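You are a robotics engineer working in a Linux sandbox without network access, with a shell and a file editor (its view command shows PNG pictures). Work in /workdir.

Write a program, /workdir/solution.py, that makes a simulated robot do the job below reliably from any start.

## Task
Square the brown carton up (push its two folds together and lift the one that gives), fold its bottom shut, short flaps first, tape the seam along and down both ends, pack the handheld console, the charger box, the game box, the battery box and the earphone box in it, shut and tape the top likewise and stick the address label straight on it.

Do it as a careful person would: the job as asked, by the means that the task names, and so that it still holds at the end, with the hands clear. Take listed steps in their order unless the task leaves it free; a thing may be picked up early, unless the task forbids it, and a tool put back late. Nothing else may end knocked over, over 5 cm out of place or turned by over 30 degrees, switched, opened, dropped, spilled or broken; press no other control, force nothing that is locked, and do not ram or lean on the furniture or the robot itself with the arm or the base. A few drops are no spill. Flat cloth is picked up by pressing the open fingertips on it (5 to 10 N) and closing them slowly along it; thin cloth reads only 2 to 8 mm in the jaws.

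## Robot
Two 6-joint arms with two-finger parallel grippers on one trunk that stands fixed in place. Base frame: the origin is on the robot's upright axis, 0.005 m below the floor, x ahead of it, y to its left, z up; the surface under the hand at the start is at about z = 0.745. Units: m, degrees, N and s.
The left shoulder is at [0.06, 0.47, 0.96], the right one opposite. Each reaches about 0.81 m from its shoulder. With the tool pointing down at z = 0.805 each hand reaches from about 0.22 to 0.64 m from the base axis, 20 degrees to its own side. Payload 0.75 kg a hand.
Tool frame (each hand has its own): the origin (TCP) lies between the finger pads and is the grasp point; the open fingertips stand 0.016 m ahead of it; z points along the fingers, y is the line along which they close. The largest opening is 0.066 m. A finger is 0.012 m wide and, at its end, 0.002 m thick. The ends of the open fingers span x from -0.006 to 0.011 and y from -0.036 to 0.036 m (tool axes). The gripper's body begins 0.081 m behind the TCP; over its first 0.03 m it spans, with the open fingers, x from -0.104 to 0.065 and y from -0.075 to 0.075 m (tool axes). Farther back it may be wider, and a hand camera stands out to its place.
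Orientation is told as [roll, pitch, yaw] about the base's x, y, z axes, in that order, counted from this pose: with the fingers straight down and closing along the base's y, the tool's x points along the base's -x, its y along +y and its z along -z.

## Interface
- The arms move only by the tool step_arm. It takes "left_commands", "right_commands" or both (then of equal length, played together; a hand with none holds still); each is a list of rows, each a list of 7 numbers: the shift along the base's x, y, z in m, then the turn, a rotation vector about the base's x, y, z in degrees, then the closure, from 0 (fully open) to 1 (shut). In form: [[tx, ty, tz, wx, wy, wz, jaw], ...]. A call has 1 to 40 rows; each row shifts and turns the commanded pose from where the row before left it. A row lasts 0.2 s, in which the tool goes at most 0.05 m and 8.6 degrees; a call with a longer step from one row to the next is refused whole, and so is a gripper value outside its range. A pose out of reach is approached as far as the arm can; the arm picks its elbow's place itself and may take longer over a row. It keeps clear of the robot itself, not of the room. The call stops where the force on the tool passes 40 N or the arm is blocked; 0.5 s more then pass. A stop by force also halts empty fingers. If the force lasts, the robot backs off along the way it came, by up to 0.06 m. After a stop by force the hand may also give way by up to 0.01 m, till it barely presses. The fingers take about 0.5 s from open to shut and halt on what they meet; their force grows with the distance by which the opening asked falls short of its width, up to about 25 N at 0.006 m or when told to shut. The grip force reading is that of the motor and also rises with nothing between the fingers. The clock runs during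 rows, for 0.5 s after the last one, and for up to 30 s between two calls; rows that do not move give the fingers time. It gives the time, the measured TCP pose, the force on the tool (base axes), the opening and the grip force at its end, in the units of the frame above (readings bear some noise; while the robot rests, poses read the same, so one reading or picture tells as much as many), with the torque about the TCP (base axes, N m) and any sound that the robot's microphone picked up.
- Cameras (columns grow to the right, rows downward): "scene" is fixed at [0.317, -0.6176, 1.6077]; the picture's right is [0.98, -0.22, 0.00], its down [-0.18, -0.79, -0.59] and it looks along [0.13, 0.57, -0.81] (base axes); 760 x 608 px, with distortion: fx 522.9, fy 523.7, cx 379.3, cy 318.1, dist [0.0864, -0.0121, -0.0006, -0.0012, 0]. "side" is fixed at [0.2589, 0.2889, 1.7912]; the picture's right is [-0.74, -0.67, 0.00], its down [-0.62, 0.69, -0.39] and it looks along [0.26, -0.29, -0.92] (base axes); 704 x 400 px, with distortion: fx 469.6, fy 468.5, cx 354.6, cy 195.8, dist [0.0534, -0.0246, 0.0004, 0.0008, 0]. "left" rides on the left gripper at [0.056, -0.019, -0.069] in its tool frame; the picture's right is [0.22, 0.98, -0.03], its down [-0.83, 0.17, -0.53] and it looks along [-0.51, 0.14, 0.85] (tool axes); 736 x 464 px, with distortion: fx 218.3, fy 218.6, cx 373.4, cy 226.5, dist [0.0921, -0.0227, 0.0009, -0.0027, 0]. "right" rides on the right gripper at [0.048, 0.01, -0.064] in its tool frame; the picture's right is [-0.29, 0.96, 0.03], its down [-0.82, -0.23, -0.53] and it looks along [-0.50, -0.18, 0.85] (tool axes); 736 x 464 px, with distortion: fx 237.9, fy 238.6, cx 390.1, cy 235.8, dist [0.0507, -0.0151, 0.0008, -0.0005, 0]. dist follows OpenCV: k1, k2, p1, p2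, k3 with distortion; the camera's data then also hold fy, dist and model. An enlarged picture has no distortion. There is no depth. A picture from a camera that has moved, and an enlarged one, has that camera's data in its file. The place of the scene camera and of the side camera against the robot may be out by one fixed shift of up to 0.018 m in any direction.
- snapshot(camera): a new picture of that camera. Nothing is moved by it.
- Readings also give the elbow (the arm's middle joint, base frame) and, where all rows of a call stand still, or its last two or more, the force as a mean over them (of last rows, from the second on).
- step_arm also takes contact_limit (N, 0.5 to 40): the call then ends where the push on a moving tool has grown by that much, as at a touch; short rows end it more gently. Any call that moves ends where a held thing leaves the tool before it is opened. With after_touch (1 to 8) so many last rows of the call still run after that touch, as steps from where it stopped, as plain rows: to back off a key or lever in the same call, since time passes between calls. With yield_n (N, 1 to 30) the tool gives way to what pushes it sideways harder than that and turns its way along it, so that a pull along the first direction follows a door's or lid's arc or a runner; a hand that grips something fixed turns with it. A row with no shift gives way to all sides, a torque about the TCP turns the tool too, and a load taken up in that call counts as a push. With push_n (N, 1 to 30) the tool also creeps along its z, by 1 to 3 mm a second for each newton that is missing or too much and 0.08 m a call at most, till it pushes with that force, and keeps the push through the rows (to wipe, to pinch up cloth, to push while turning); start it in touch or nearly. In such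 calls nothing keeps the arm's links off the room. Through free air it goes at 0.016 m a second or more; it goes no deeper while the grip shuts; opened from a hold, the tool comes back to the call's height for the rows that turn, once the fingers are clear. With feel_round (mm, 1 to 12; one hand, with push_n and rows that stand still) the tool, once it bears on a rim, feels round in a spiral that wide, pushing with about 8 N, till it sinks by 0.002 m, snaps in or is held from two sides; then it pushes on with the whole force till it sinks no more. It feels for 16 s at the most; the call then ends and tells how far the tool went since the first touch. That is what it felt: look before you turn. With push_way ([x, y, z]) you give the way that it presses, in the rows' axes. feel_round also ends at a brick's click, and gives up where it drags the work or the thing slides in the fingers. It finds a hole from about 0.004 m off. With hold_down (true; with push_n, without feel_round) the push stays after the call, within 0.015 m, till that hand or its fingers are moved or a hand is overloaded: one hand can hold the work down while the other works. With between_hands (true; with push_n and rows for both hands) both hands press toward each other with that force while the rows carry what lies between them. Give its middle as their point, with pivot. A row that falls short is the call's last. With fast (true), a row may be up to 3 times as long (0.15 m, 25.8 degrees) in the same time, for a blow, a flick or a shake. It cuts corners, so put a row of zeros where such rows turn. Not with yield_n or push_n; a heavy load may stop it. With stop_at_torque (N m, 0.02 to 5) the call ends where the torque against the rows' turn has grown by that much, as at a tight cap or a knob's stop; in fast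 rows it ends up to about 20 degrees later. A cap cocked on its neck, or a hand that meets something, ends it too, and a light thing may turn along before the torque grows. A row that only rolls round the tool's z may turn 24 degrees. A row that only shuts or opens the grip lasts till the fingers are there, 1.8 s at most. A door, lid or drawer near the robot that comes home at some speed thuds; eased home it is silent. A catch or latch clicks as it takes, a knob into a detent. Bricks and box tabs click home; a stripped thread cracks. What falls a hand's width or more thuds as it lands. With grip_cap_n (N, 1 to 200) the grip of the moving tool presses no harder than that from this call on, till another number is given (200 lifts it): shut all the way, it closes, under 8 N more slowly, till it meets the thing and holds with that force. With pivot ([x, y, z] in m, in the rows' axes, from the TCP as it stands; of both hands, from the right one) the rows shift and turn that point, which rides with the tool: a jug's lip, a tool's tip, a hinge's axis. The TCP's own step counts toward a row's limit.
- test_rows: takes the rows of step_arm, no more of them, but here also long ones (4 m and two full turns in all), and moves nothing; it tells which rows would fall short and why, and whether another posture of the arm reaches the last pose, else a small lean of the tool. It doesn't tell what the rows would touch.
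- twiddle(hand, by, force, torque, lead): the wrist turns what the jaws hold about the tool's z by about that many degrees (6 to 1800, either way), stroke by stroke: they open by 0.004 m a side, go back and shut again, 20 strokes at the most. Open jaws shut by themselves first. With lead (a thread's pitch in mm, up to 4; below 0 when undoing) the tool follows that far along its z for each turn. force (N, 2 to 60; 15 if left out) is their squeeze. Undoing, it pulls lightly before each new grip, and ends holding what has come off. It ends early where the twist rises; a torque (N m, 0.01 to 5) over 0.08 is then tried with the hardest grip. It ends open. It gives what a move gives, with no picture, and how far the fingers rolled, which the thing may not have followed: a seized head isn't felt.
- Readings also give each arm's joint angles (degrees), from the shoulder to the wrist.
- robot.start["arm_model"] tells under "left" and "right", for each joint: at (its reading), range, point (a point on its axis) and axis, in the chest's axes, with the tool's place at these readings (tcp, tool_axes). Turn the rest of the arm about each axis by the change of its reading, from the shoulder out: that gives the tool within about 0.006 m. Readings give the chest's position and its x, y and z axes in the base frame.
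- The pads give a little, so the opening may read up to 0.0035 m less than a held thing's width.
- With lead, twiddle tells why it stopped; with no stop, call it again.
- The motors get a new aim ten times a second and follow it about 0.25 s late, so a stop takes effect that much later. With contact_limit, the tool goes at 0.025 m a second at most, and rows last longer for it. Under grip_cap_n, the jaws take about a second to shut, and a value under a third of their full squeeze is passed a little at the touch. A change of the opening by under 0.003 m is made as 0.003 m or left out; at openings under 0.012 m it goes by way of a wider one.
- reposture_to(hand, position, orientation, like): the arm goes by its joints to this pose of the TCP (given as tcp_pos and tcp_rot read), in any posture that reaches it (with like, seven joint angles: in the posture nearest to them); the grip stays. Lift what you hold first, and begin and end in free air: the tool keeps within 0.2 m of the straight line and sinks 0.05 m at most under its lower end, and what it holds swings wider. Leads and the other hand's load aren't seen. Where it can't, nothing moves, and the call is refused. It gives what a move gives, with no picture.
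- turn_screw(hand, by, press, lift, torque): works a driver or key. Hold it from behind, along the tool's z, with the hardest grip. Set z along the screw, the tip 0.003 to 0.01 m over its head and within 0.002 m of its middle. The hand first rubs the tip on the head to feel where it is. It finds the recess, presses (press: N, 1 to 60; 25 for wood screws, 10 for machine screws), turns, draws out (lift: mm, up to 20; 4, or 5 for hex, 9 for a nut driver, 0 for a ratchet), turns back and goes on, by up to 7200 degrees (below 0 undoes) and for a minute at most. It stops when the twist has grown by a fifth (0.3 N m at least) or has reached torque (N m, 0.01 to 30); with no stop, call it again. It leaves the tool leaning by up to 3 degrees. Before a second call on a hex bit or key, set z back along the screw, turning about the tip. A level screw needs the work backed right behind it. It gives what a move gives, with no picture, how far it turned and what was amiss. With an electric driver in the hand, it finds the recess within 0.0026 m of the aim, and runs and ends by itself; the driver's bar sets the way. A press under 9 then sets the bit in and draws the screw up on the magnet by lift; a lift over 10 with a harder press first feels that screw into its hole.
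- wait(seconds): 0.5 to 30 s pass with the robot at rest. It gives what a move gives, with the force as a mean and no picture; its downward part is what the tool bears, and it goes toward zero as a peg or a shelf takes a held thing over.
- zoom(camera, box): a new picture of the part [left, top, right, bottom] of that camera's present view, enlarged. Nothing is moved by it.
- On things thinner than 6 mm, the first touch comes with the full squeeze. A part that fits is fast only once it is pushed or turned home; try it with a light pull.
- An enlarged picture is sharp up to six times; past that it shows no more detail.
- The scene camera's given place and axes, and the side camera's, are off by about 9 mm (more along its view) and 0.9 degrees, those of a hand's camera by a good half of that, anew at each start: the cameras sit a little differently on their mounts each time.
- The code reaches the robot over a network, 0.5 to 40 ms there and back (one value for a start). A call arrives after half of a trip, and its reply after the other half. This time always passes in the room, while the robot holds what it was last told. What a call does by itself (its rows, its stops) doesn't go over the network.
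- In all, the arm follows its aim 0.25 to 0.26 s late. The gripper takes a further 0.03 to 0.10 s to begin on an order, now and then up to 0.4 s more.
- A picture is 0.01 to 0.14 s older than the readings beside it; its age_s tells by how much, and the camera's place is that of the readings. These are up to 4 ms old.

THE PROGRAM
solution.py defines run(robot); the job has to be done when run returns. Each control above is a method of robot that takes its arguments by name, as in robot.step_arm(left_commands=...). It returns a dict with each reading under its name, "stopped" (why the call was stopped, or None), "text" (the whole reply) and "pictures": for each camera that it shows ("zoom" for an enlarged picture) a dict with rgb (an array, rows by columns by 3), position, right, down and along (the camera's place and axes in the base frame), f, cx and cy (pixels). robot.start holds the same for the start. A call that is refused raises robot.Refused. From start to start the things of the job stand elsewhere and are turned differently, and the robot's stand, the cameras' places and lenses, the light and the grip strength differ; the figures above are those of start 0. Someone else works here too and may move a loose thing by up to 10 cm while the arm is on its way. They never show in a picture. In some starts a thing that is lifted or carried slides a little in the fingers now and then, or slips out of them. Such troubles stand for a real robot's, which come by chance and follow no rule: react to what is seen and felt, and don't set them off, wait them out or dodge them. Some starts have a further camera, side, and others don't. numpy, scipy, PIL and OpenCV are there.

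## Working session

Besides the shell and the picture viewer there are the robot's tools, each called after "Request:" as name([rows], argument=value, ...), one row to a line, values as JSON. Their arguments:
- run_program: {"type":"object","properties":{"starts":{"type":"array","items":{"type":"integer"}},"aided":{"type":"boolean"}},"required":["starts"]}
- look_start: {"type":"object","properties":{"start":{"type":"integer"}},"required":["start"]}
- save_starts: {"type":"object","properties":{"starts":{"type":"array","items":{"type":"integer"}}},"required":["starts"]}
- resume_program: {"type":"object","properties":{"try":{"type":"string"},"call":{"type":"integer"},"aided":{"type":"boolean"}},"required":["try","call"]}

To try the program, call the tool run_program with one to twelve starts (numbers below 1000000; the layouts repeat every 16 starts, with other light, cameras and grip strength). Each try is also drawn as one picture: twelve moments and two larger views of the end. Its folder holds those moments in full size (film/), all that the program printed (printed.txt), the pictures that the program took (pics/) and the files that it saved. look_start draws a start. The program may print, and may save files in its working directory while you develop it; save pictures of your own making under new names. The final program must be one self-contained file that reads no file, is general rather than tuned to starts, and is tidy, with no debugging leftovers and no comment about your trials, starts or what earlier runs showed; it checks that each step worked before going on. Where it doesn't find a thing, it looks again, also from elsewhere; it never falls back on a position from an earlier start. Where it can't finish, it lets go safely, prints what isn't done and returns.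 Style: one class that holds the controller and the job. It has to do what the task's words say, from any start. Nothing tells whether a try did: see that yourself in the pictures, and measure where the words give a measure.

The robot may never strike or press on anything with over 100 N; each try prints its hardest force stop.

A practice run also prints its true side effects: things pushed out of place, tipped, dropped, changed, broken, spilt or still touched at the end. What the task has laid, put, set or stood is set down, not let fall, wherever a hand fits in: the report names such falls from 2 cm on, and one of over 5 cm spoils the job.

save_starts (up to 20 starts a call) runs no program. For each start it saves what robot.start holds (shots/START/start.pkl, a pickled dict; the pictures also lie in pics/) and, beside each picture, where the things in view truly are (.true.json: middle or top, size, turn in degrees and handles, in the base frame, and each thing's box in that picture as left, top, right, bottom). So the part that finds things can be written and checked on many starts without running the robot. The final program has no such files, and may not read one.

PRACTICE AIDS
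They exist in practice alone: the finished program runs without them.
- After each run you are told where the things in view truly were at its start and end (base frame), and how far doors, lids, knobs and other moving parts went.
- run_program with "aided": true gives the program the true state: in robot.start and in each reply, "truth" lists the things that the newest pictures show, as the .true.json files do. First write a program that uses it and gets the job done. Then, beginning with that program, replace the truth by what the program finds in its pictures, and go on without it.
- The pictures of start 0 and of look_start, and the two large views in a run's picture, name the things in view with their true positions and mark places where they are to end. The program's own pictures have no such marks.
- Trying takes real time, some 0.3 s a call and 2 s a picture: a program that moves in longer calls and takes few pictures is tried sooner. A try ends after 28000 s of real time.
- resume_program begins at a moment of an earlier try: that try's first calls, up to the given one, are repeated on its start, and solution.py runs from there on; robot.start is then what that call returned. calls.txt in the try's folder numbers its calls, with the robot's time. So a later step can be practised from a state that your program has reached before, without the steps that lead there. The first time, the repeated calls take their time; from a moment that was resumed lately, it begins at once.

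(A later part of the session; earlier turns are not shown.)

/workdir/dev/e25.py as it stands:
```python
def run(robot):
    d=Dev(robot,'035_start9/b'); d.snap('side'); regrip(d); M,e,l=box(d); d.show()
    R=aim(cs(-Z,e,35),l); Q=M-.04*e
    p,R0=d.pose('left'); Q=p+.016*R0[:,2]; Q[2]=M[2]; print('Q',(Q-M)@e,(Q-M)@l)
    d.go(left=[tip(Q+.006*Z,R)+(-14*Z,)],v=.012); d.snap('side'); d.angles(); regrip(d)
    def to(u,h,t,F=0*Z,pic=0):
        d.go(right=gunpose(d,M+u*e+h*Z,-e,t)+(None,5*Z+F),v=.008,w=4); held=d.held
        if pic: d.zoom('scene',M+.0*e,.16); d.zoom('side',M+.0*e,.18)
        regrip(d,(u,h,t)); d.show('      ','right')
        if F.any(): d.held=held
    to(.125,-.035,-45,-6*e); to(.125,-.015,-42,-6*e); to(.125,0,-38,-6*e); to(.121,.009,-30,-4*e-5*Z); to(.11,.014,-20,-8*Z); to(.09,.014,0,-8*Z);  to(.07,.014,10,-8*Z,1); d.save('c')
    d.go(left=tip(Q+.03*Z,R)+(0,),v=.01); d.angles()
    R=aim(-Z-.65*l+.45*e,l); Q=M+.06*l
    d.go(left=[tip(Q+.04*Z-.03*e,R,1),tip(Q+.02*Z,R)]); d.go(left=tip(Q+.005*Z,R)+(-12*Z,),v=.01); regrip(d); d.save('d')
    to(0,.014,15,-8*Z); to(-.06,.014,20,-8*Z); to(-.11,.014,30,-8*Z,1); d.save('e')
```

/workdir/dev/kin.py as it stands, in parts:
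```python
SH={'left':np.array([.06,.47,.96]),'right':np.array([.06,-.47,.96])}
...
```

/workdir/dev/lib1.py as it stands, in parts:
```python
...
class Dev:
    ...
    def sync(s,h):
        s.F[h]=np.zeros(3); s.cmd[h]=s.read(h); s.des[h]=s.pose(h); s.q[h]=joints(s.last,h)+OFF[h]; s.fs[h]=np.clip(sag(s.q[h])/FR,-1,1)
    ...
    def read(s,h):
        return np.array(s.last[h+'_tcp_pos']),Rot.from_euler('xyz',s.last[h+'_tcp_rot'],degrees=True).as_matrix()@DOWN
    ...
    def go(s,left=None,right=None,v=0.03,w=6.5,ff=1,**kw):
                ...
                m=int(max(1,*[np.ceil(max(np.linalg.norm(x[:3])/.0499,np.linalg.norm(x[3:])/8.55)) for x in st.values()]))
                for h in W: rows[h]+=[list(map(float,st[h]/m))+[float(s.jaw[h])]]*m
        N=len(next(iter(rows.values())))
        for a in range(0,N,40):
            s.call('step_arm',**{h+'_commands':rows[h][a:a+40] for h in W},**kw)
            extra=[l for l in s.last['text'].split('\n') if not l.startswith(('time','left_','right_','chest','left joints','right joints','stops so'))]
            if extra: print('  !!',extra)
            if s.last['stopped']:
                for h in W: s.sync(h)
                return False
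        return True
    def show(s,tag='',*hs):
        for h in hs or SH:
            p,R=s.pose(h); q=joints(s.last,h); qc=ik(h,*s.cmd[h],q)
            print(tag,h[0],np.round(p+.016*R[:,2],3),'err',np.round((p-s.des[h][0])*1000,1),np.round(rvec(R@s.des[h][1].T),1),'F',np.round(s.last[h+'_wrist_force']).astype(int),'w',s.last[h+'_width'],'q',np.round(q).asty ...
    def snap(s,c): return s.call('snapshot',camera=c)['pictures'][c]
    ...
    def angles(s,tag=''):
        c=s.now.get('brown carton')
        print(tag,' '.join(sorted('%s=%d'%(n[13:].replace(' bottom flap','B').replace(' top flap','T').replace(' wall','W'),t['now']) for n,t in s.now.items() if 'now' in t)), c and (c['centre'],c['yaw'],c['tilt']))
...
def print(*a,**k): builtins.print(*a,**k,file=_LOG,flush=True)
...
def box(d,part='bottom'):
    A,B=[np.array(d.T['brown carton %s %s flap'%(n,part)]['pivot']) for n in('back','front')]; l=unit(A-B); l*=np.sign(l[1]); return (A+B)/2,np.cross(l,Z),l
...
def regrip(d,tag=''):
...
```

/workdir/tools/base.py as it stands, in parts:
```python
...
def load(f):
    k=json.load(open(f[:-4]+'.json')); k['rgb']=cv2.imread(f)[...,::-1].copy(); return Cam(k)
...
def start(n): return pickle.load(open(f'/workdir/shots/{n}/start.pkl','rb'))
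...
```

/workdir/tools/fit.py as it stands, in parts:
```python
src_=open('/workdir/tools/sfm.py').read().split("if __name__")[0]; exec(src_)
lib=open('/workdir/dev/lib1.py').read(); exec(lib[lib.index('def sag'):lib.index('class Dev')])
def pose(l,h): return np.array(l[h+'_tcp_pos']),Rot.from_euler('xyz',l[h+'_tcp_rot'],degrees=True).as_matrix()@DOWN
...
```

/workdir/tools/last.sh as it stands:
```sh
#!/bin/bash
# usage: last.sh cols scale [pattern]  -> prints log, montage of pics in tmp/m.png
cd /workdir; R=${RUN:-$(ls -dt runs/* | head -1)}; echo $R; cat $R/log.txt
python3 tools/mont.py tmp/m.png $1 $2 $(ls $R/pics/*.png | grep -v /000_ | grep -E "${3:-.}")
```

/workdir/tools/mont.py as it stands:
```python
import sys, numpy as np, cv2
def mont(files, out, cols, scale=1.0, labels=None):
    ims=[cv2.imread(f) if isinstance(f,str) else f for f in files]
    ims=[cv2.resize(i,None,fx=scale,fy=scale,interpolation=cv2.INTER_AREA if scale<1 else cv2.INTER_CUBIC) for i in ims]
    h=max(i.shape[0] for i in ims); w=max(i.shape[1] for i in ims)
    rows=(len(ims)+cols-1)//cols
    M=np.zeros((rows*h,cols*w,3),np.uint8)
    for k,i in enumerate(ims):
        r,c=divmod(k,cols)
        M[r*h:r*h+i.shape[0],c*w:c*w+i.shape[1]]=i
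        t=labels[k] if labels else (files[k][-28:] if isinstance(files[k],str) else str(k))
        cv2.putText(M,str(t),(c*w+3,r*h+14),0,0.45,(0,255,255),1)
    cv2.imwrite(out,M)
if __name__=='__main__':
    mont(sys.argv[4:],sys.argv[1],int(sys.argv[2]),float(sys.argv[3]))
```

Request:
resume_program(try="035_start9", call=153, aided=true)

```text
start 9: the program ran to its end; ended at 289 s after 20 calls; force stops 1, the hardest at 40 N; side effects: pk gun is still touched; picture: runs/037_start9/film.png
truly, at the start (base frame, m): brown carton middle [0.445, 0.083, 0.742], turned -89.0 degrees; handheld console middle [0.365, 0.463, 0.758], turned -125.0 degrees; brown carton inside top [0.4, 0.082, 0.819], turned -89.0 degrees; charger box middle [0.446, 0.345, 0.766], turned 147.0 degrees; game box middle [0.476, 0.452, 0.758], turned -5.0 degrees; battery box middle [0.55, 0.344, 0.759], turned -125.0 degrees; earphone box middle [0.582, 0.459, 0.762], turned -120.0 degrees; address label middle [0.39, -0.376, 0.823], turned -91.0 degrees; brown carton back bottom flap middle [0.359, -0.069, 0.751], turned to 0.0 degrees (shut 90.0, open 0.0); brown carton right bottom flap middle [0.363, -0.104, 0.744], turned to -0.0 degrees (shut 90.0, open 0.0); brown carton back wall middle [0.448, -0.067, 0.751], turned to 178.0 degrees (shut 90.0, open 0.0); brown carton front bottom flap middle [0.356, 0.081, 0.742], turned to 0.0 degrees (shut 90.0, open 0.0); brown carton right wall middle [0.448, -0.102, 0.744], turned to 2.0 degrees (shut 90.0, open 0.0); brown carton left bottom flap middle [0.359, 0.116, 0.748], turned to 0.0 degrees (shut 90.0, open 0.0); brown carton left wall middle [0.444, 0.118, 0.748], turned to 2.0 degrees (shut 90.0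, open 0.0); brown carton back top flap middle [0.536, -0.065, 0.751], turned to 0.0 degrees (shut 90.0, open 0.0)
truly, at the end (base frame, m): brown carton middle [0.246, 0.044, 0.866], turned -53.0 degrees; handheld console middle [0.365, 0.463, 0.758], turned -125.0 degrees; brown carton inside top [0.306, 0.09, 0.913], turned -53.0 degrees; charger box middle [0.446, 0.345, 0.766], turned 147.0 degrees; game box middle [0.476, 0.452, 0.758], turned -5.0 degrees; battery box middle [0.55, 0.344, 0.759], turned -125.0 degrees; earphone box middle [0.582, 0.459, 0.762], turned -120.0 degrees; address label middle [0.39, -0.376, 0.823], turned -91.0 degrees; red tape gun middle [0.288, 0.09, 1.076], turned -43.0 degrees; brown carton right bottom flap middle [0.349, 0.033, 0.919], turned to 87.3 degrees (shut 90.0, open 0.0); brown carton right wall middle [0.374, 0.002, 0.872], turned to 91.3 degrees (shut 90.0, open 0.0); brown carton back bottom flap middle [0.342, 0.123, 0.946], turned to 46.5 degrees (shut 90.0, open 0.0); brown carton back wall middle [0.367, 0.139, 0.87], turned to 88.7 degrees (shut 90.0, open 0.0); brown carton front bottom flap middle [0.261, 0.058, 0.948], turned to 36.3 degrees (shut 90.0, open 0.0); brown carton right top flap middle [0.377, 0.002, 0.787], turned to 1.3 degrees (shut 90.0, open 0.0); brown carton back top flap middle [0.37, 0.138, 0.781], turned to -0.1 degrees (shut 90.0, open 0.0)
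truly, parts that move: brown carton back bottom flap turns from 90 (shut) to 0 (open) degrees: 0 at the start, 0 to 90.3 on the way, 46.5 at the end; brown carton right bottom flap turns from 90 (shut) to 0 (open) degrees: -0 at the start, -0 to 90 on the way, 87.3 at the end; brown carton back wall turns from 90 (shut) to 0 (open) degrees: 178 at the start, 88.2 to 178 on the way, 88.7 at the end; brown carton front bottom flap turns from 90 (shut) to 0 (open) degrees: 0 at the start, 0 to 90.3 on the way, 36.3 at the end; brown carton right wall turns from 90 (shut) to 0 (open) degrees: 2 at the start, 2 to 91.8 on the way, 91.3 at the end; brown carton left bottom flap turns from 90 (shut) to 0 (open) degrees: 0 at the start, 0 to 90 on the way, 87.9 at the end; brown carton left wall turns from 90 (shut) to 0 (open) degrees: 2 at the start, 2 to 89.9 on the way, 89.9 at the end; brown carton back top flap turns from 90 (shut) to 0 (open) degrees: 0 at the start, -0.1 to 0 on the way, -0.1 at the end
```

```bash
cd /workdir; tools/last.sh 2 1 zoom
```

```text
runs/037_start9
 slip(abc) [-0.7  3.8  4.5] roller [126.   5. -29.] F [ 7. -0. -6.] w 0.0222 box [ 0.3975 -0.001   0.917 ] -38 [77.2, 78.3] []
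 l [0.357 0.03  0.936] err [-1.1  0.5 16.2] [-0.9 -1.5 -0.5] F [-1  1  5] w 0.066 q [-63  14 104  36  26 -53]
 r [ 0.61  -0.152  1.   ] err [-2.2 10.2 12. ] [ 0.4 -2.3  1.5] F [ 6 -5 -6] w 0.0222 q [ 12  41  58  68  66 -36]
Q -0.050924180863108244 -0.00041698365256422336
 backB=76 backW=90 frontB=77 leftB=88 leftW=89 rightB=88 rightW=89 ([0.346, -0.059, 0.867], -38.0, 90)
 slip(abc) [-0.9  5.   4.7] roller [126.   9. -29.] F [ 6. -0. -7.] w 0.0225 box [0.393  0.0015 0.917 ] -38 [76.1, 77.6] []
(0.125, -0.035, -45) slip(abc) [-0.8  4.2  5.1] roller [126.   5. -19.] F [-1. -3. -4.] w 0.0225 box [0.393  0.0015 0.917 ] -38 [76.5, 77.6] []
       r [ 0.609 -0.153  1.003] err [-2.4 10.4 21.3] [ 0.5 -3.   1.2] F [-3 -2 -4] w 0.0225 q [ 12  42  58  70  67 -35]
(0.125, -0.015, -42) slip(abc) [-0.8  4.4  5.1] roller [126.   6. -11.] F [  4.   1. -10.] w 0.0225 box [0.393  0.0015 0.917 ] -38 [76.5, 77.6] []
       r [ 0.608 -0.151  1.016] err [0.5 9.5 7.1] [ 0.6 -1.3  1. ] F [  4  -2 -10] w 0.0225 q [ 12  40  57  68  67 -32]
(0.125, 0, -38) slip(abc) [-0.9  4.7  4.1] roller [119.   7.  10.] F [ 4.  2. -8.] w 0.0222 box [0.393  0.0015 0.917 ] -38 [76.6, 77.6] []
       r [ 0.598 -0.144  1.043] err [-2.5 11.8  9. ] [ 0.8 -0.8  1.2] F [ 4 -1 -8] w 0.0222 q [ 14  37  57  64  66 -30]
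(0.121, 0.009, -30) slip(abc) [-0.8  4.5  4. ] roller [118.   3.   7.] F [ 7.  9. -4.] w 0.022 box [0.393  0.0015 0.917 ] -38 [76.6, 77.6] []
       r [ 0.584 -0.134  1.057] err [ 0.6  8.1 -2.2] [-0.2  0.2  1.1] F [11  3 -4] w 0.022 q [ 17  32  60  57  63 -29]
(0.11, 0.014, -20) slip(abc) [-1.   5.5  3.7] roller [118.   2.   8.] F [ 7.  9. -2.] w 0.022 box [0.393  0.0015 0.917 ] -38 [76.6, 77.6] []
       r [ 0.563 -0.121  1.076] err [ 7.5 -1.  -6.4] [-0.9  0.4  0.4] F [11  2 -2] w 0.022 q [ 22  25  64  47  57 -28]
(0.09, 0.014, 0) slip(abc) [-0.9  4.7  5.9] roller [118.  -0.   8.] F [9. 9. 1.] w 0.023 box [0.393  0.0015 0.917 ] -38 [76.6, 77.6] []
       r [ 0.508 -0.077  1.101] err [12.1 -4.4 -2. ] [-2.  -1.2  1.4] F [12  1  1] w 0.023 q [ 36  15  73  21  44 -19]
(0.07, 0.014, 10) slip(abc) [-0.8  4.2  9.6] roller [117.  -4.   9.] F [ 9. 13.  0.] w 0.0245 box [0.393  0.0015 0.917 ] -38 [76.6, 77.6] []
       r [ 0.471 -0.05   1.102] err [14.4 -8.1 -3.5] [-3.4 -1.6  1.7] F [15  4  0] w 0.0245 q [45 13 76  1 41 -7]
SAVED c call 165 t 276.2
 backB=53 backW=90 frontB=53 leftB=87 leftW=89 rightB=87 rightW=89 ([0.311, -0.027, 0.867], -36.0, 90)
 slip(abc) [-0.8  4.5  1.5] roller [120.  -9.   8.] F [ 3. 10.  0.] w 0.0217 box [0.3535 0.0375 0.917 ] -36 [60.5, 53.1] []
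SAVED d call 168 t 280.5
(0, 0.014, 15) slip(abc) [-0.5  2.7  1.2] roller [122.   6.  11.] F [  5. -10.  -7.] w 0.0217 box [0.306  0.084  0.9175] -48 [53.9, 52.8] []
       r [0.391 0.017 1.11 ] err [ 2.9  3.4 -0.3] [-0.7  1.6  1.1] F [ -4 -10  -7] w 0.0217 q [ 60  14  74 -19  45  14]
(-0.06, 0.014, 20) slip(abc) [-0.5  2.8  0.9] roller [ 71. -17.  12.] F [  6. -10.  -7.] w 0.0217 box [0.3055 0.0975 0.9175] -44 [47.3, 34.4] []
       r [0.331 0.064 1.109] err [1.4 4.  0.6] [-0.6  1.2  0.8] F [ -2 -12  -7] w 0.0217 q [ 72  19  68 -32  53  26]
  !! ['heard: snap']
(-0.11, 0.014, 30) slip(abc) [-0.5  2.5  0.9] roller [ 16. -17.   9.] F [ 11. -10.  -9.] w 0.0217 box [0.305  0.092  0.9185] -51 [46.5, 36.3] []
       r [0.264 0.116 1.1  ] err [-1.9  5.8 -0.6] [-0.7  1.5  1.1] F [ -1 -15  -9] w 0.0217 q [ 83  30  54 -44  65  29]
SAVED e call 173 t 288.7
```

View /workdir/tmp/m.png

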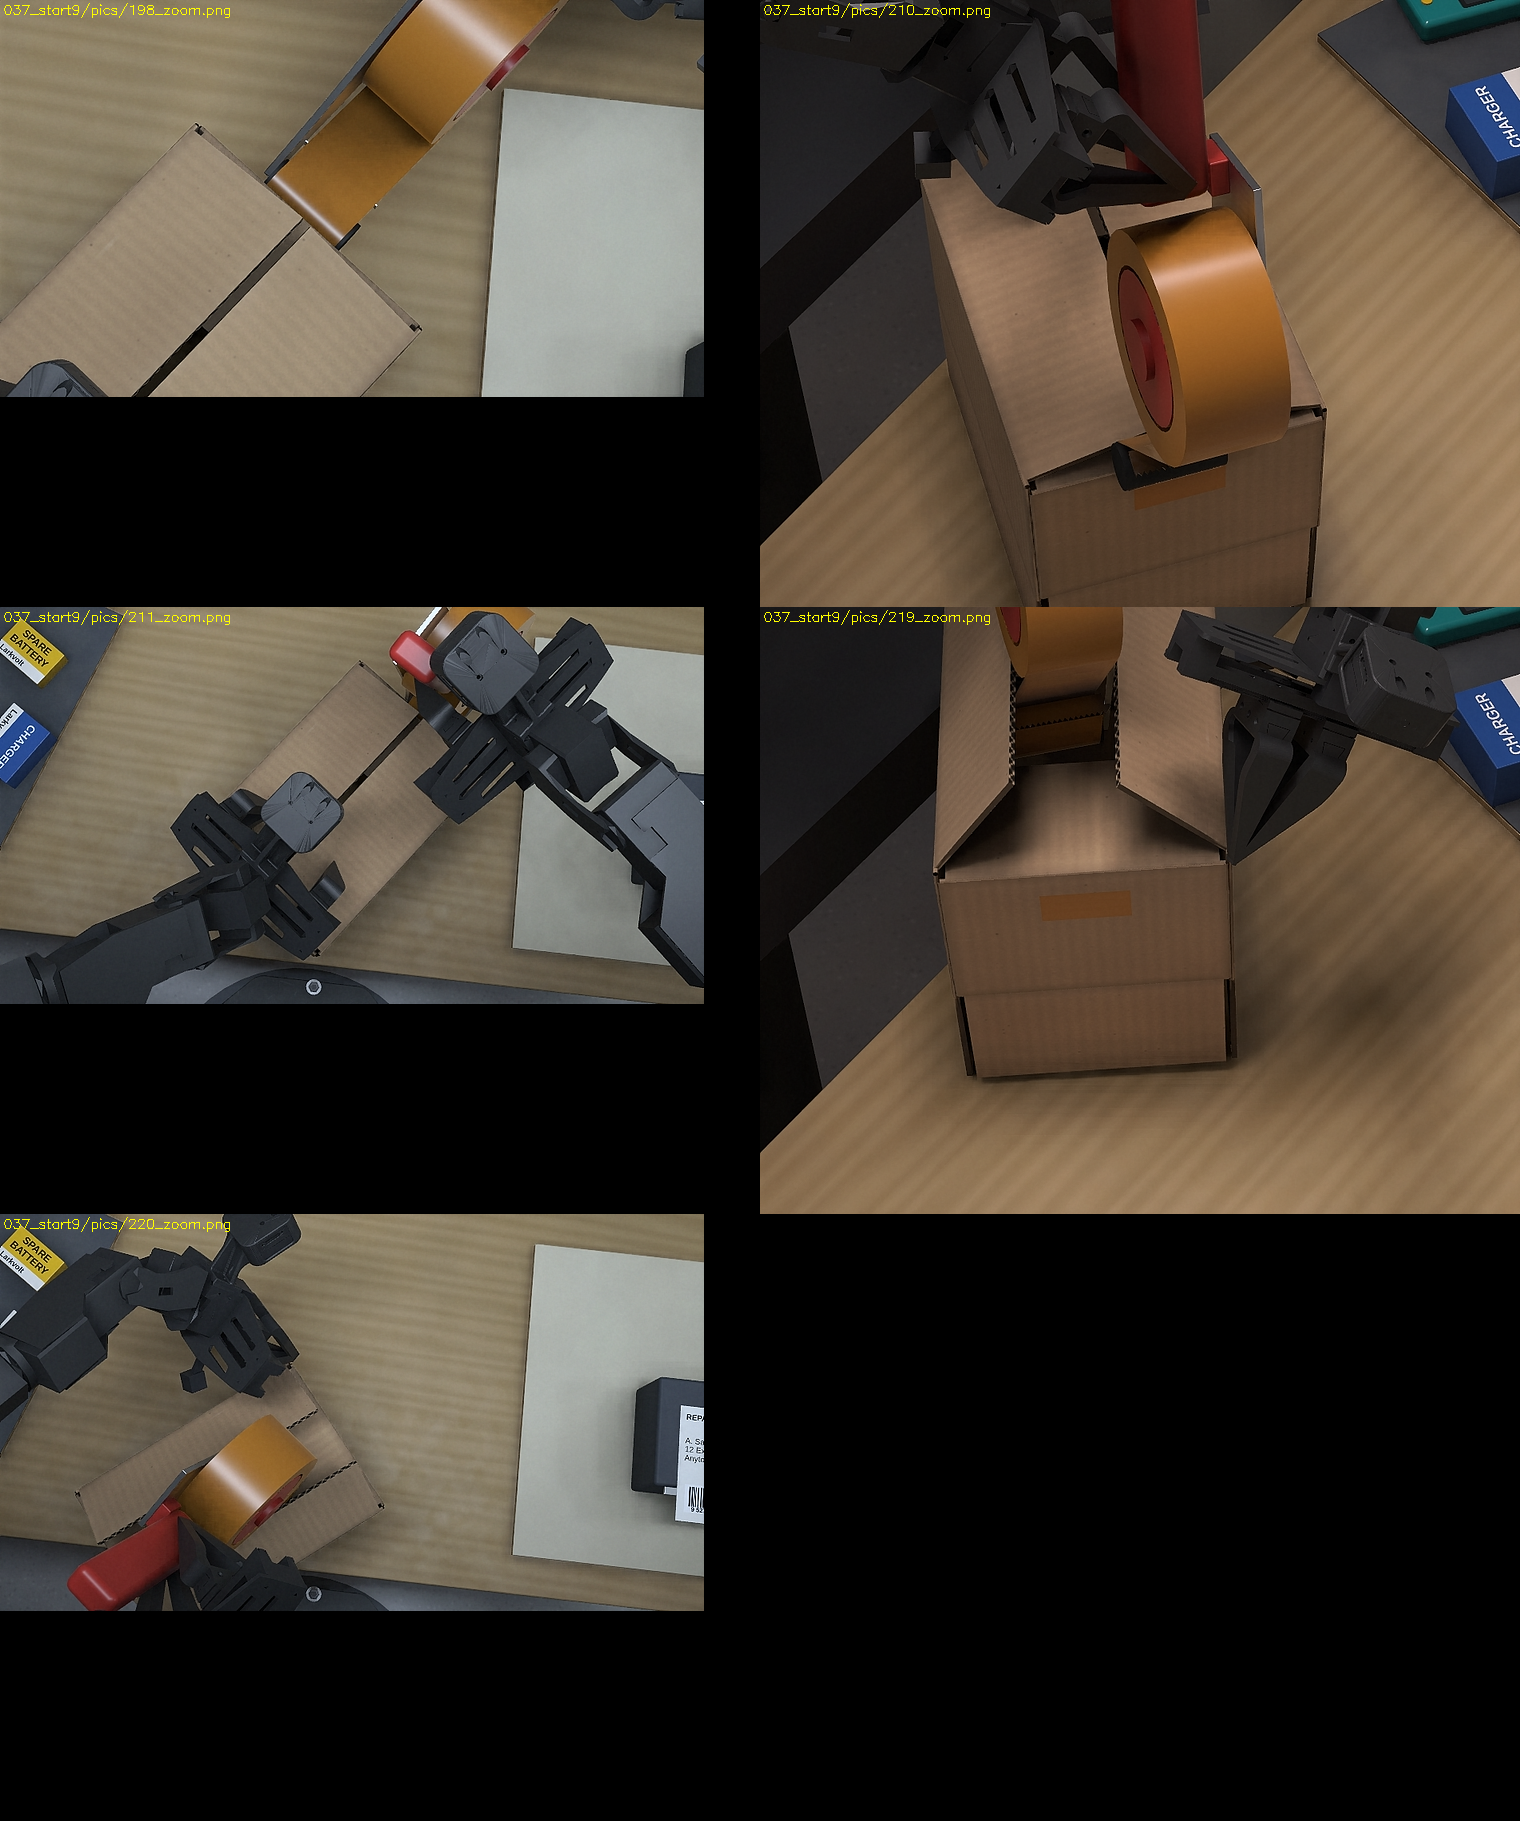

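```bash
cd /workdir; python3 - <<'E'
s=open('dev/lib1.py').read()
s=s.replace("                for h in W: s.sync(h)\n","                for h in (SH if 'force' in s.last['text'].split('stopped')[-1][:80] else W): s.sync(h)\n")
open('dev/lib1.py','w').write(s)
s=open('dev/e25.py').read()
s=s.replace("d.snap('side'); regrip(d); M,e,l=box(d); d.show()","d.sync('left'); d.snap('side'); regrip(d); M,e,l=box(d); d.show()")
s=s.replace("d.snap('side'); d.angles(); regrip(d)","d.snap('side'); d.angles(); regrip(d); d.show()")
s=s.replace("to(.125,-.035,-45,-6*e); ","to(.125,-.06,-45,-6*e); to(.125,-.035,-45,-6*e); ")
open('dev/e25.py','w').write(s)
E
cat dev/lib1.py dev/e25.py > solution.py
```

```text
(no output)
```

Request:
resume_program(try="035_start9", call=153, aided=true)

```text
start 9: the program ran to its end; ended at 291 s after 21 calls; force stops 0; side effects: pk gun is still touched; pk carton back bottom is still touched; picture: runs/038_start9/film.png
truly, at the start (base frame, m): brown carton middle [0.445, 0.083, 0.742], turned -89.0 degrees; handheld console middle [0.365, 0.463, 0.758], turned -125.0 degrees; brown carton inside top [0.4, 0.082, 0.819], turned -89.0 degrees; charger box middle [0.446, 0.345, 0.766], turned 147.0 degrees; game box middle [0.476, 0.452, 0.758], turned -5.0 degrees; battery box middle [0.55, 0.344, 0.759], turned -125.0 degrees; earphone box middle [0.582, 0.459, 0.762], turned -120.0 degrees; address label middle [0.39, -0.376, 0.823], turned -91.0 degrees; brown carton back bottom flap middle [0.359, -0.069, 0.751], turned to 0.0 degrees (shut 90.0, open 0.0); brown carton right bottom flap middle [0.363, -0.104, 0.744], turned to -0.0 degrees (shut 90.0, open 0.0); brown carton back wall middle [0.448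, -0.067, 0.751], turned to 178.0 degrees (shut 90.0, open 0.0); brown carton front bottom flap middle [0.356, 0.081, 0.742], turned to 0.0 degrees (shut 90.0, open 0.0); brown carton right wall middle [0.448, -0.102, 0.744], turned to 2.0 degrees (shut 90.0, open 0.0); brown carton left bottom flap middle [0.359, 0.116, 0.748], turned to 0.0 degrees (shut 90.0, open 0.0); brown carton left wall middle [0.444, 0.118, 0.748], turned to 2.0 degrees (shut 90.0, open 0.0); brown carton back top flap middle [0.536, -0.065, 0.751], turned to 0.0 degrees (shut 90.0, open 0.0)
truly, at the end (base frame, m): brown carton middle [0.345, -0.057, 0.867], turned -38.0 degrees; handheld console middle [0.365, 0.463, 0.758], turned -125.0 degrees; brown carton inside top [0.392, 0.004, 0.911], turned -38.0 degrees; charger box middle [0.446, 0.345, 0.766], turned 147.0 degrees; game box middle [0.476, 0.452, 0.758], turned -5.0 degrees; battery box middle [0.55, 0.344, 0.759], turned -125.0 degrees; earphone box middle [0.582, 0.459, 0.762], turned -120.0 degrees; address label middle [0.39, -0.376, 0.823], turned -91.0 degrees; brown carton back bottom flap middle [0.416, 0.034, 0.917], turned to 90.2 degrees (shut 90.0, open 0.0); brown carton back wall middle [0.44, 0.064, 0.867], turned to 90.2 degrees (shut 90.0, open 0.0); red tape gun middle [0.29, 0.09, 1.079], turned -39.0 degrees; brown carton left bottom flap middle [0.334, 0.049, 0.913], turned to 89.9 degrees (shut 90.0, open 0.0); brown carton right bottom flap middle [0.451, -0.041, 0.913], turned to 89.9 degrees (shut 90.0, open 0.0); brown carton front bottom flap middle [0.369, -0.027, 0.917], turned to 89.9 degrees (shut 90.0, open 0.0); brown carton left wall middle [0.304, 0.072, 0.867], turned to 89.8 degrees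 (shut 90.0, open 0.0); brown carton right wall middle [0.481, -0.065, 0.867], turned to 89.8 degrees (shut 90.0, open 0.0)
truly, parts that move: brown carton back bottom flap turns from 90 (shut) to 0 (open) degrees: 0 at the start, 0 to 90.3 on the way, 90.2 at the end; brown carton right bottom flap turns from 90 (shut) to 0 (open) degrees: -0 at the start, -0 to 90 on the way, 89.9 at the end; brown carton back wall turns from 90 (shut) to 0 (open) degrees: 178 at the start, 90.2 to 178 on the way, 90.2 at the end; brown carton front bottom flap turns from 90 (shut) to 0 (open) degrees: 0 at the start, 0 to 90.2 on the way, 89.9 at the end; brown carton right wall turns from 90 (shut) to 0 (open) degrees: 2 at the start, 2 to 89.8 on the way, 89.8 at the end; brown carton left bottom flap turns from 90 (shut) to 0 (open) degrees: 0 at the start, 0 to 90 on the way, 89.9 at the end; brown carton left wall turns from 90 (shut) to 0 (open) degrees: 2 at the start, 2 to 89.8 on the way, 89.8 at the end; brown carton back top flap turns from 90 (shut) to 0 (open) degrees: 0 at the start, 0 to 0 on the way, 0 at the end
```

```bash
cd /workdir; tools/last.sh 2 1 '2.._zoom'
```

```text
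runs/038_start9
 slip(abc) [-0.7  3.8  4.5] roller [126.   5. -29.] F [ 7. -0. -6.] w 0.0222 box [ 0.3975 -0.001   0.917 ] -38 [77.2, 78.3] []
 l [0.357 0.03  0.936] err [0. 0. 0.] [0. 0. 0.] F [-1  1  5] w 0.066 q [-63  14 104  36  26 -53]
 r [ 0.61  -0.152  1.   ] err [-2.2 10.2 12. ] [ 0.4 -2.3  1.5] F [ 6 -5 -6] w 0.0222 q [ 12  41  58  68  66 -36]
Q -0.050924180863108244 -0.00041698365256422336
 backB=90 backW=90 frontB=89 leftB=89 leftT=0 leftW=89 rightB=89 ([0.346, -0.057, 0.867], -38.0, 90)
 slip(abc) [-0.8  4.3  4.7] roller [125.   4. -29.] F [ 5. -0. -7.] w 0.0222 box [0.393 0.004 0.917] -38 [90.2, 89.8] []
 l [0.354 0.034 0.925] err [-2.9  4.2  2.1] [ 0.   0.2 -0.3] F [-3  3 10] w 0.0645 q [-61  16 100  23  32 -40]
 r [ 0.606 -0.146  1.   ] err [-5.7 16.2 12. ] [ 0.3 -2.1  2.2] F [ 4 -3 -7] w 0.0222 q [ 13  41  58  68  66 -36]
(0.125, -0.06, -45) slip(abc) [-0.8  4.4  4.6] roller [125.   6. -45.] F [ 2.  1. -2.] w 0.0225 box [0.393 0.004 0.917] -38 [90.2, 89.8] []
       r [ 0.609 -0.153  0.976] err [-2.6 11.1 18.8] [ 0.6 -2.4  1.2] F [ 3 -1 -2] w 0.0225 q [ 12  43  61  73  65 -40]
(0.125, -0.035, -45) slip(abc) [-0.8  4.1  4.8] roller [126.   4. -31.] F [ 2.  1. -9.] w 0.0225 box [0.393 0.004 0.917] -38 [90.2, 89.8] []
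       r [ 0.611 -0.153  0.989] err [-1.4 10.6  6.8] [ 0.5 -1.4  1.1] F [ 3  0 -9] w 0.0225 q [ 12  43  59  71  67 -36]
(0.125, -0.015, -42) slip(abc) [-0.7  4.1  4.8] roller [126.   5.  -6.] F [ 2. -0. -9.] w 0.0225 box [0.393  0.0045 0.917 ] -38 [90.3, 89.9] []
       r [ 0.607 -0.15   1.021] err [-1.  10.5 11.5] [ 0.7 -1.4  1. ] F [ 2 -2 -9] w 0.0225 q [ 13  40  58  68  66 -33]
(0.125, 0, -38) slip(abc) [-0.7  4.   3.1] roller [114.   6.  13.] F [ 2.  2. -8.] w 0.022 box [0.393  0.0045 0.917 ] -38 [90.3, 90.0] []
       r [ 0.597 -0.139  1.043] err [-4.1 16.   8.7] [ 1.  -0.3  1.3] F [ 3  1 -8] w 0.022 q [ 14  37  57  65  66 -30]
(0.121, 0.009, -30) slip(abc) [-0.8  4.2  3.1] roller [114.   2.  12.] F [ 9. 11. -2.] w 0.022 box [0.393  0.0045 0.917 ] -38 [90.3, 90.0] []
       r [ 0.583 -0.131  1.058] err [-1.7 10.7 -1.6] [0.2 1.  1.1] F [13  3 -2] w 0.022 q [ 17  32  60  58  62 -29]
(0.11, 0.014, -20) slip(abc) [-0.8  4.1  1.9] roller [107.  -1.  13.] F [ 8. 12.  1.] w 0.0217 box [0.393  0.0045 0.917 ] -38 [90.3, 90.0] []
       r [ 0.559 -0.116  1.077] err [ 2.6  3.6 -4.8] [-0.2  1.1  0.5] F [14  4  1] w 0.0217 q [ 22  25  66  48  56 -28]
(0.09, 0.014, 0) slip(abc) [-0.8  4.6  1.5] roller [84.  2. 13.] F [ 4. 11.  2.] w 0.0217 box [0.393  0.0045 0.917 ] -38 [90.3, 90.1] []
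       r [ 0.499 -0.067  1.102] err [ 2.9  4.6 -1.2] [-0.1  1.1  0.9] F [10  6  2] w 0.0217 q [ 37  15  74  23  44 -17]
  !! ['heard: snap, rip']
(0.07, 0.014, 10) slip(abc) [-0.8  4.3  0.8] roller [62.  1. 13.] F [ 1. 11.  4.] w 0.0217 box [0.393  0.0045 0.917 ] -38 [90.3, 90.2] []
       r [ 0.459 -0.037  1.108] err [2.2 3.5 1.4] [-0.3  1.   0.8] F [8 8 4] w 0.0217 q [46 12 76  2 40 -4]
SAVED c call 166 t 278.6
 backB=90 backW=90 frontB=90 leftB=90 leftW=89 rightB=90 rightW=89 ([0.346, -0.056, 0.867], -38.0, 90)
 slip(abc) [-0.8  4.3  1.1] roller [62.  1. 14.] F [ 1. 11.  3.] w 0.0217 box [0.3925 0.0035 0.917 ] -38 [90.2, 90.1] []
SAVED d call 169 t 282.9
  !! ['heard: rip']
(0, 0.014, 15) slip(abc) [-0.8  4.6  1.1] roller [ 3.  2. 13.] F [  2. -10.  -8.] w 0.0217 box [0.3925 0.0035 0.917 ] -38 [90.2, 89.9] []
       r [0.39  0.016 1.108] err [1.3 4.1 1. ] [-0.4  1.4  1.2] F [-4 -9 -8] w 0.0217 q [ 60  13  75 -20  44  15]
(-0.06, 0.014, 20) slip(abc) [-0.8  4.3  0.5] roller [-60.   2.  14.] F [  4. -10.  -8.] w 0.0217 box [0.3925 0.0035 0.917 ] -38 [90.2, 89.9] []
       r [0.33  0.064 1.107] err [-0.4  5.3  1.5] [-0.4  1.2  1.2] F [ -3 -10  -8] w 0.0217 q [ 72  18  69 -33  52  26]
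  !! ['heard: snap']
(-0.11, 0.014, 30) slip(abc) [-0.7  4.1  0.9] roller [-109.    1.   14.] F [  7. -11.  -9.] w 0.0217 box [0.3925 0.0035 0.917 ] -38 [90.2, 89.9] []
       r [0.266 0.113 1.099] err [-1.2  4.6  1.9] [-0.6  1.3  1.3] F [ -2 -13  -9] w 0.0217 q [ 83  29  56 -44  64  29]
SAVED e call 174 t 291.1
```

View /workdir/tmp/m.png

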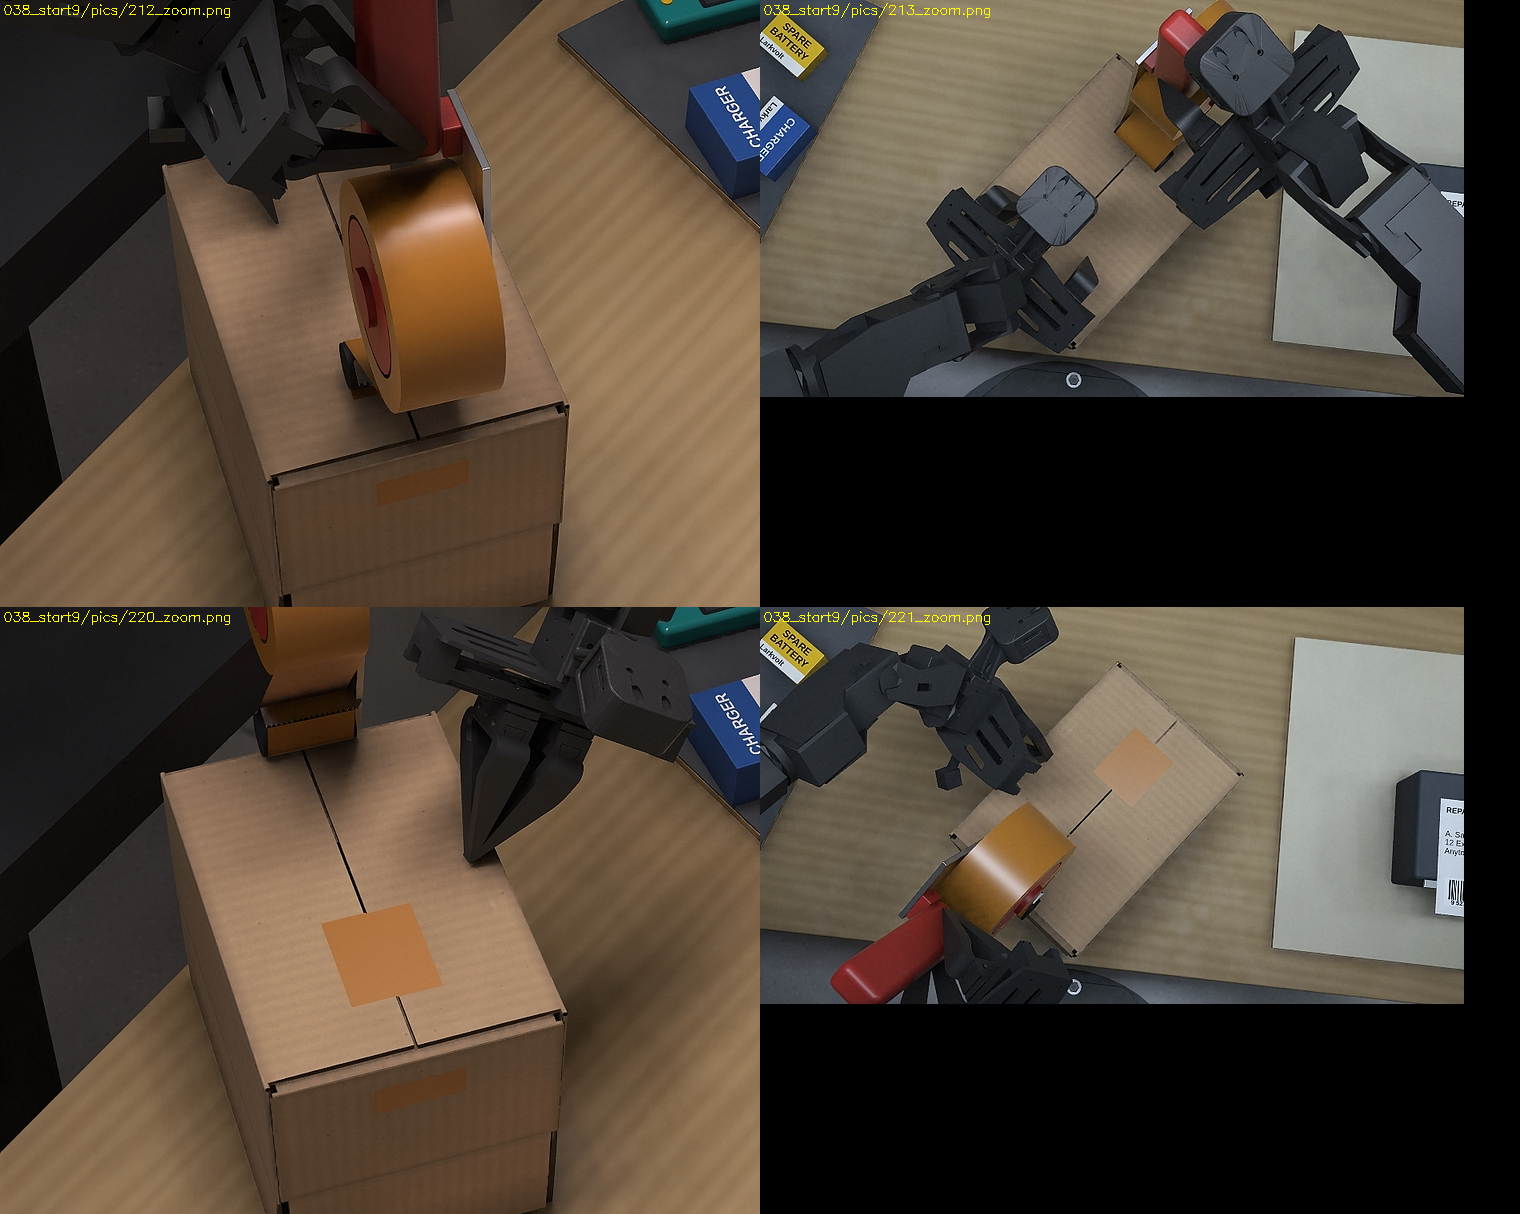

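```bash
cd /workdir
ls runs/038_start9/film; python3 - <<'E'
import pickle,numpy as np
for i in range(16):
    s=pickle.load(open(f'shots/{i}/start.pkl','rb'))
    print(i,{k:np.round(v['position'],2).tolist() for k,v in s['pictures'].items() if k in('scene','side')},s['left_tcp_pos'],s['right_tcp_pos'])
E
```

```text
00_264s.png
01_264s.png
02_264s.png
03_279s.png
04_279s.png
05_279s.png
06_279s.png
07_279s.png
08_279s.png
09_291s.png
10_291s.png
11_291s.png
0 {'scene': [0.32, -0.62, 1.61], 'side': [0.26, 0.29, 1.79]} [0.3276, 0.2602, 1.0919] [0.3526, -0.0193, 0.9618]
1 {'scene': [0.14, -0.54, 1.55], 'side': [0.24, 0.05, 1.77]} [0.4132, 0.3023, 1.0233] [0.2893, -0.0192, 1.0218]
2 {'scene': [-0.64, -0.94, 1.8], 'side': [0.23, 0.36, 1.81]} [0.3918, 0.3666, 0.9907] [0.3519, -0.0362, 0.9983]
3 {'scene': [-0.06, -0.3, 1.59], 'side': [0.34, 0.15, 1.83]} [0.4251, 0.3511, 0.9901] [0.3484, -0.0637, 1.0347]
4 {'scene': [0.58, -0.64, 1.62], 'side': [0.3, -0.07, 1.84]} [0.347, 0.2781, 1.0701] [0.3431, -0.0867, 0.9664]
5 {'scene': [0.39, -0.99, 1.68], 'side': [0.2, 0.25, 1.78]} [0.3612, 0.3103, 1.0255] [0.351, -0.0403, 0.9921]
6 {'scene': [0.89, -0.47, 1.51], 'side': [-0.05, -0.75, 1.73]} [0.3483, 0.4606, 0.9835] [0.2858, 0.0442, 0.9547]
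7 {'scene': [0.55, -0.97, 1.7], 'side': [0.34, 0.14, 1.8]} [0.3713, 0.257, 0.9961] [0.35, -0.0498, 0.9822]
8 {'scene': [0.18, -0.69, 1.6], 'side': [0.08, -0.06, 1.86]} [0.3334, 0.4062, 1.0686] [0.4068, -0.5727, 0.9515]
9 {'scene': [0.89, -0.63, 1.88], 'side': [0.25, 0.03, 1.83]} [0.327, 0.3378, 1.0771] [0.3525, -0.0293, 0.9572]
10 {'scene': [0.01, 0.56, 1.67], 'side': [0.24, 0.04, 1.88]} [0.3317, 0.472, 1.0268] [0.2865, 0.0415, 0.9532]
11 {'scene': [-0.44, -1.04, 1.83], 'side': [0.2, 0.08, 1.79]} [0.2897, 0.3405, 1.0731] [0.3509, -0.0424, 0.9722]
12 {'scene': [0.84, -0.73, 1.8], 'side': [0.07, -0.93, 1.64]} [0.3425, 0.4739, 1.0238] [0.353, 0.0174, 0.958]
13 {'scene': [0.65, -0.57, 1.57], 'side': [0.15, 0.18, 1.8]} [0.3624, 0.4331, 1.0851] [0.3535, 0.0046, 0.9594]
14 {'scene': [0.17, -0.45, 1.66], 'side': [0.29, 0.27, 1.84]} [0.3837, 0.4629, 1.047] [0.2898, 0.0083, 1.0379]
15 {'scene': [0.52, -0.88, 1.74], 'side': [0.25, 0.1, 1.79]} [0.3698, 0.4637, 1.0844] [0.3533, -0.0122, 0.9593]
```

View /workdir/runs/038_start9/film.png

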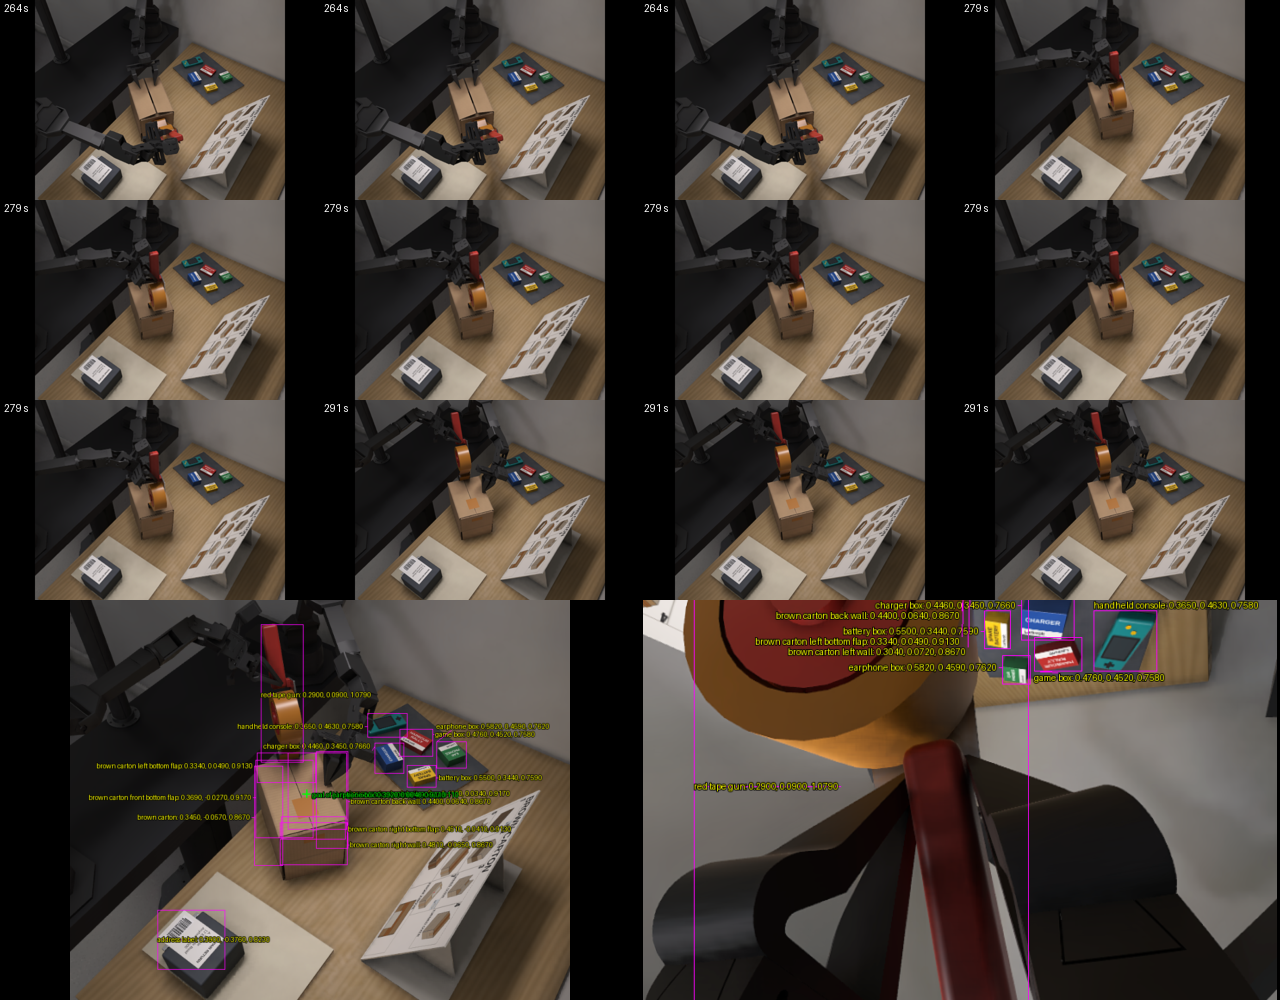

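```bash
cd /workdir; cat tools/base.py | head -60; python3 tools/mont.py tmp/m.png 2 1 shots/2/pics/*scene.png shots/9/pics/*scene.png shots/12/pics/*side.png shots/8/pics/*side.png; python3 -c "
import cv2,numpy as np
a=cv2.imread('tmp/m.png'); cv2.imwrite('tmp/m.png',(255*(a/255.)**.55).astype('uint8'))"
```

```text
import re
src=open('/workdir/dev/lib0.py').read().split('import builtins')[0]
exec(src); exec(open('/workdir/dev/kin.py').read())
import sys; sys.path.insert(0,'/workdir/tools')
from mont import mont
from scipy.optimize import least_squares
class Cam:
    def __init__(s,k):
        s.p=np.array(k['position'],float); s.R=Rot.from_matrix(np.c_[k['right'],k['down'],k['along']]).as_matrix(); s.f=np.array([k['f'],k.get('fy',k['f'])]); s.c=np.array([k['cx'],k['cy']]); s.d=np.array(k.get('dist',[0]*5),float); s.rgb=k.get('rgb')
    def proj(s,P,dx=None):
        p,R=(s.p,s.R) if dx is None else (s.p+dx[:3]*1e-3,rmat(dx[3:6])@s.R)
        c=(np.asarray(P)-p)@R; z=np.maximum(c[...,2],1e-3); x,y=c[...,0]/z,c[...,1]/z; r=np.minimum(x*x+y*y,3.5); k1,k2,p1,p2,_=s.d; g=1+k1*r+k2*r*r
        return np.stack([x*g+2*p1*x*y*(r<3.5)+p2*(r+2*x*x)*(r<3.5),y*g+p1*(r+2*y*y)*(r<3.5)+2*p2*x*y*(r<3.5)],-1)*s.f+s.c
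    def ray(s,uv):
        K=np.array([[s.f[0],0,s.c[0]],[0,s.f[1],s.c[1]],[0,0,1]]); n=cv2.undistortPoints(np.array(uv,float).reshape(-1,1,2),K,s.d).reshape(-1,2)
        return np.c_[n,np.ones(len(n))]@s.R.T
    def onz(s,uv,z):
        r=s.ray(uv); return s.p+r*((z-s.p[2])/r[:,2:3])
def load(f):
    k=json.load(open(f[:-4]+'.json')); k['rgb']=cv2.imread(f)[...,::-1].copy(); return Cam(k)
def rect(c,yaw,a,b,z):
    u=Rz(yaw)@X; f=Rz(yaw)@Y; c=np.r_[c[:2],z]; P=[c+i*a/2*u+j*b/2*f for i,j in((-1,-1),(1,-1),(1,1),(-1,1))]; return [(P[i],P[(i+1)%4]) for i in range(4)]
def truth_segs(T):
    S=[]
    for n,t in T.items():
        if n=='brown carton':
            u=Rz(t['yaw'])@X; f=np.cross(Z,u); c=np.array(t['centre'])+.075*u; S+=rect(c,t['yaw'],.364,.251,c[2]+.008); c[2]+=.01
            for g in(-1,1):
                for e in(-.003,.003): S.append((c+(e-.035)*u+g*.05*f,c+(e-.035)*u+g*.125*f))
        elif 'foot_top_z' in t and 'gun' not in n and ('box' in n or 'board' in n or 'label' in n or 'handheld' in n) and t['centre'][1]>-.55: S+=rect(t['centre'],t['yaw'],*t['size'][:2],t['foot_top_z'][1])
    return S
def draw(im,cam,S,col,dx=None):
    for a,b in S:
        P=np.linspace(a,b,12)
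        if ((P-cam.p)@cam.R[:,2]).min()<.02: continue
        cv2.polylines(im,[np.int32(np.clip(cam.proj(P,dx),-3000,3000)*8)],False,col,1,cv2.LINE_AA,3)
def topdown(cam,z,x0,x1,y0,y1,res=.001,grid=.05):
    xs=np.arange(x1,x0,-res); ys=np.arange(y1,y0,-res); P=np.stack([*np.meshgrid(xs,ys,indexing='ij'),np.full((len(xs),len(ys)),z)],-1)
    uv=cam.proj(P).astype(np.float32); im=cv2.remap(cam.rgb[...,::-1].copy(),uv[...,0],uv[...,1],cv2.INTER_CUBIC)
    if grid:
        for x in np.arange(np.ceil(x0/grid)*grid,x1,grid):
            for y in np.arange(np.ceil(y0/grid)*grid,y1,grid): cv2.circle(im,(int((y1-y)/res),int((x1-x)/res)),1,(0,255,0),-1)
    return im
def truth(n): return {t['name']:t for f in glob.glob(f'/workdir/shots/{n}/pics/*.true.json') for t in json.load(open(f))['things']}
def start(n): return pickle.load(open(f'/workdir/shots/{n}/start.pkl','rb'))
import glob
def tablez(T):
    return T['brown carton']['foot_top_z'][0] if 'brown carton' in T else T['address label']['centre'][2]-.083
```

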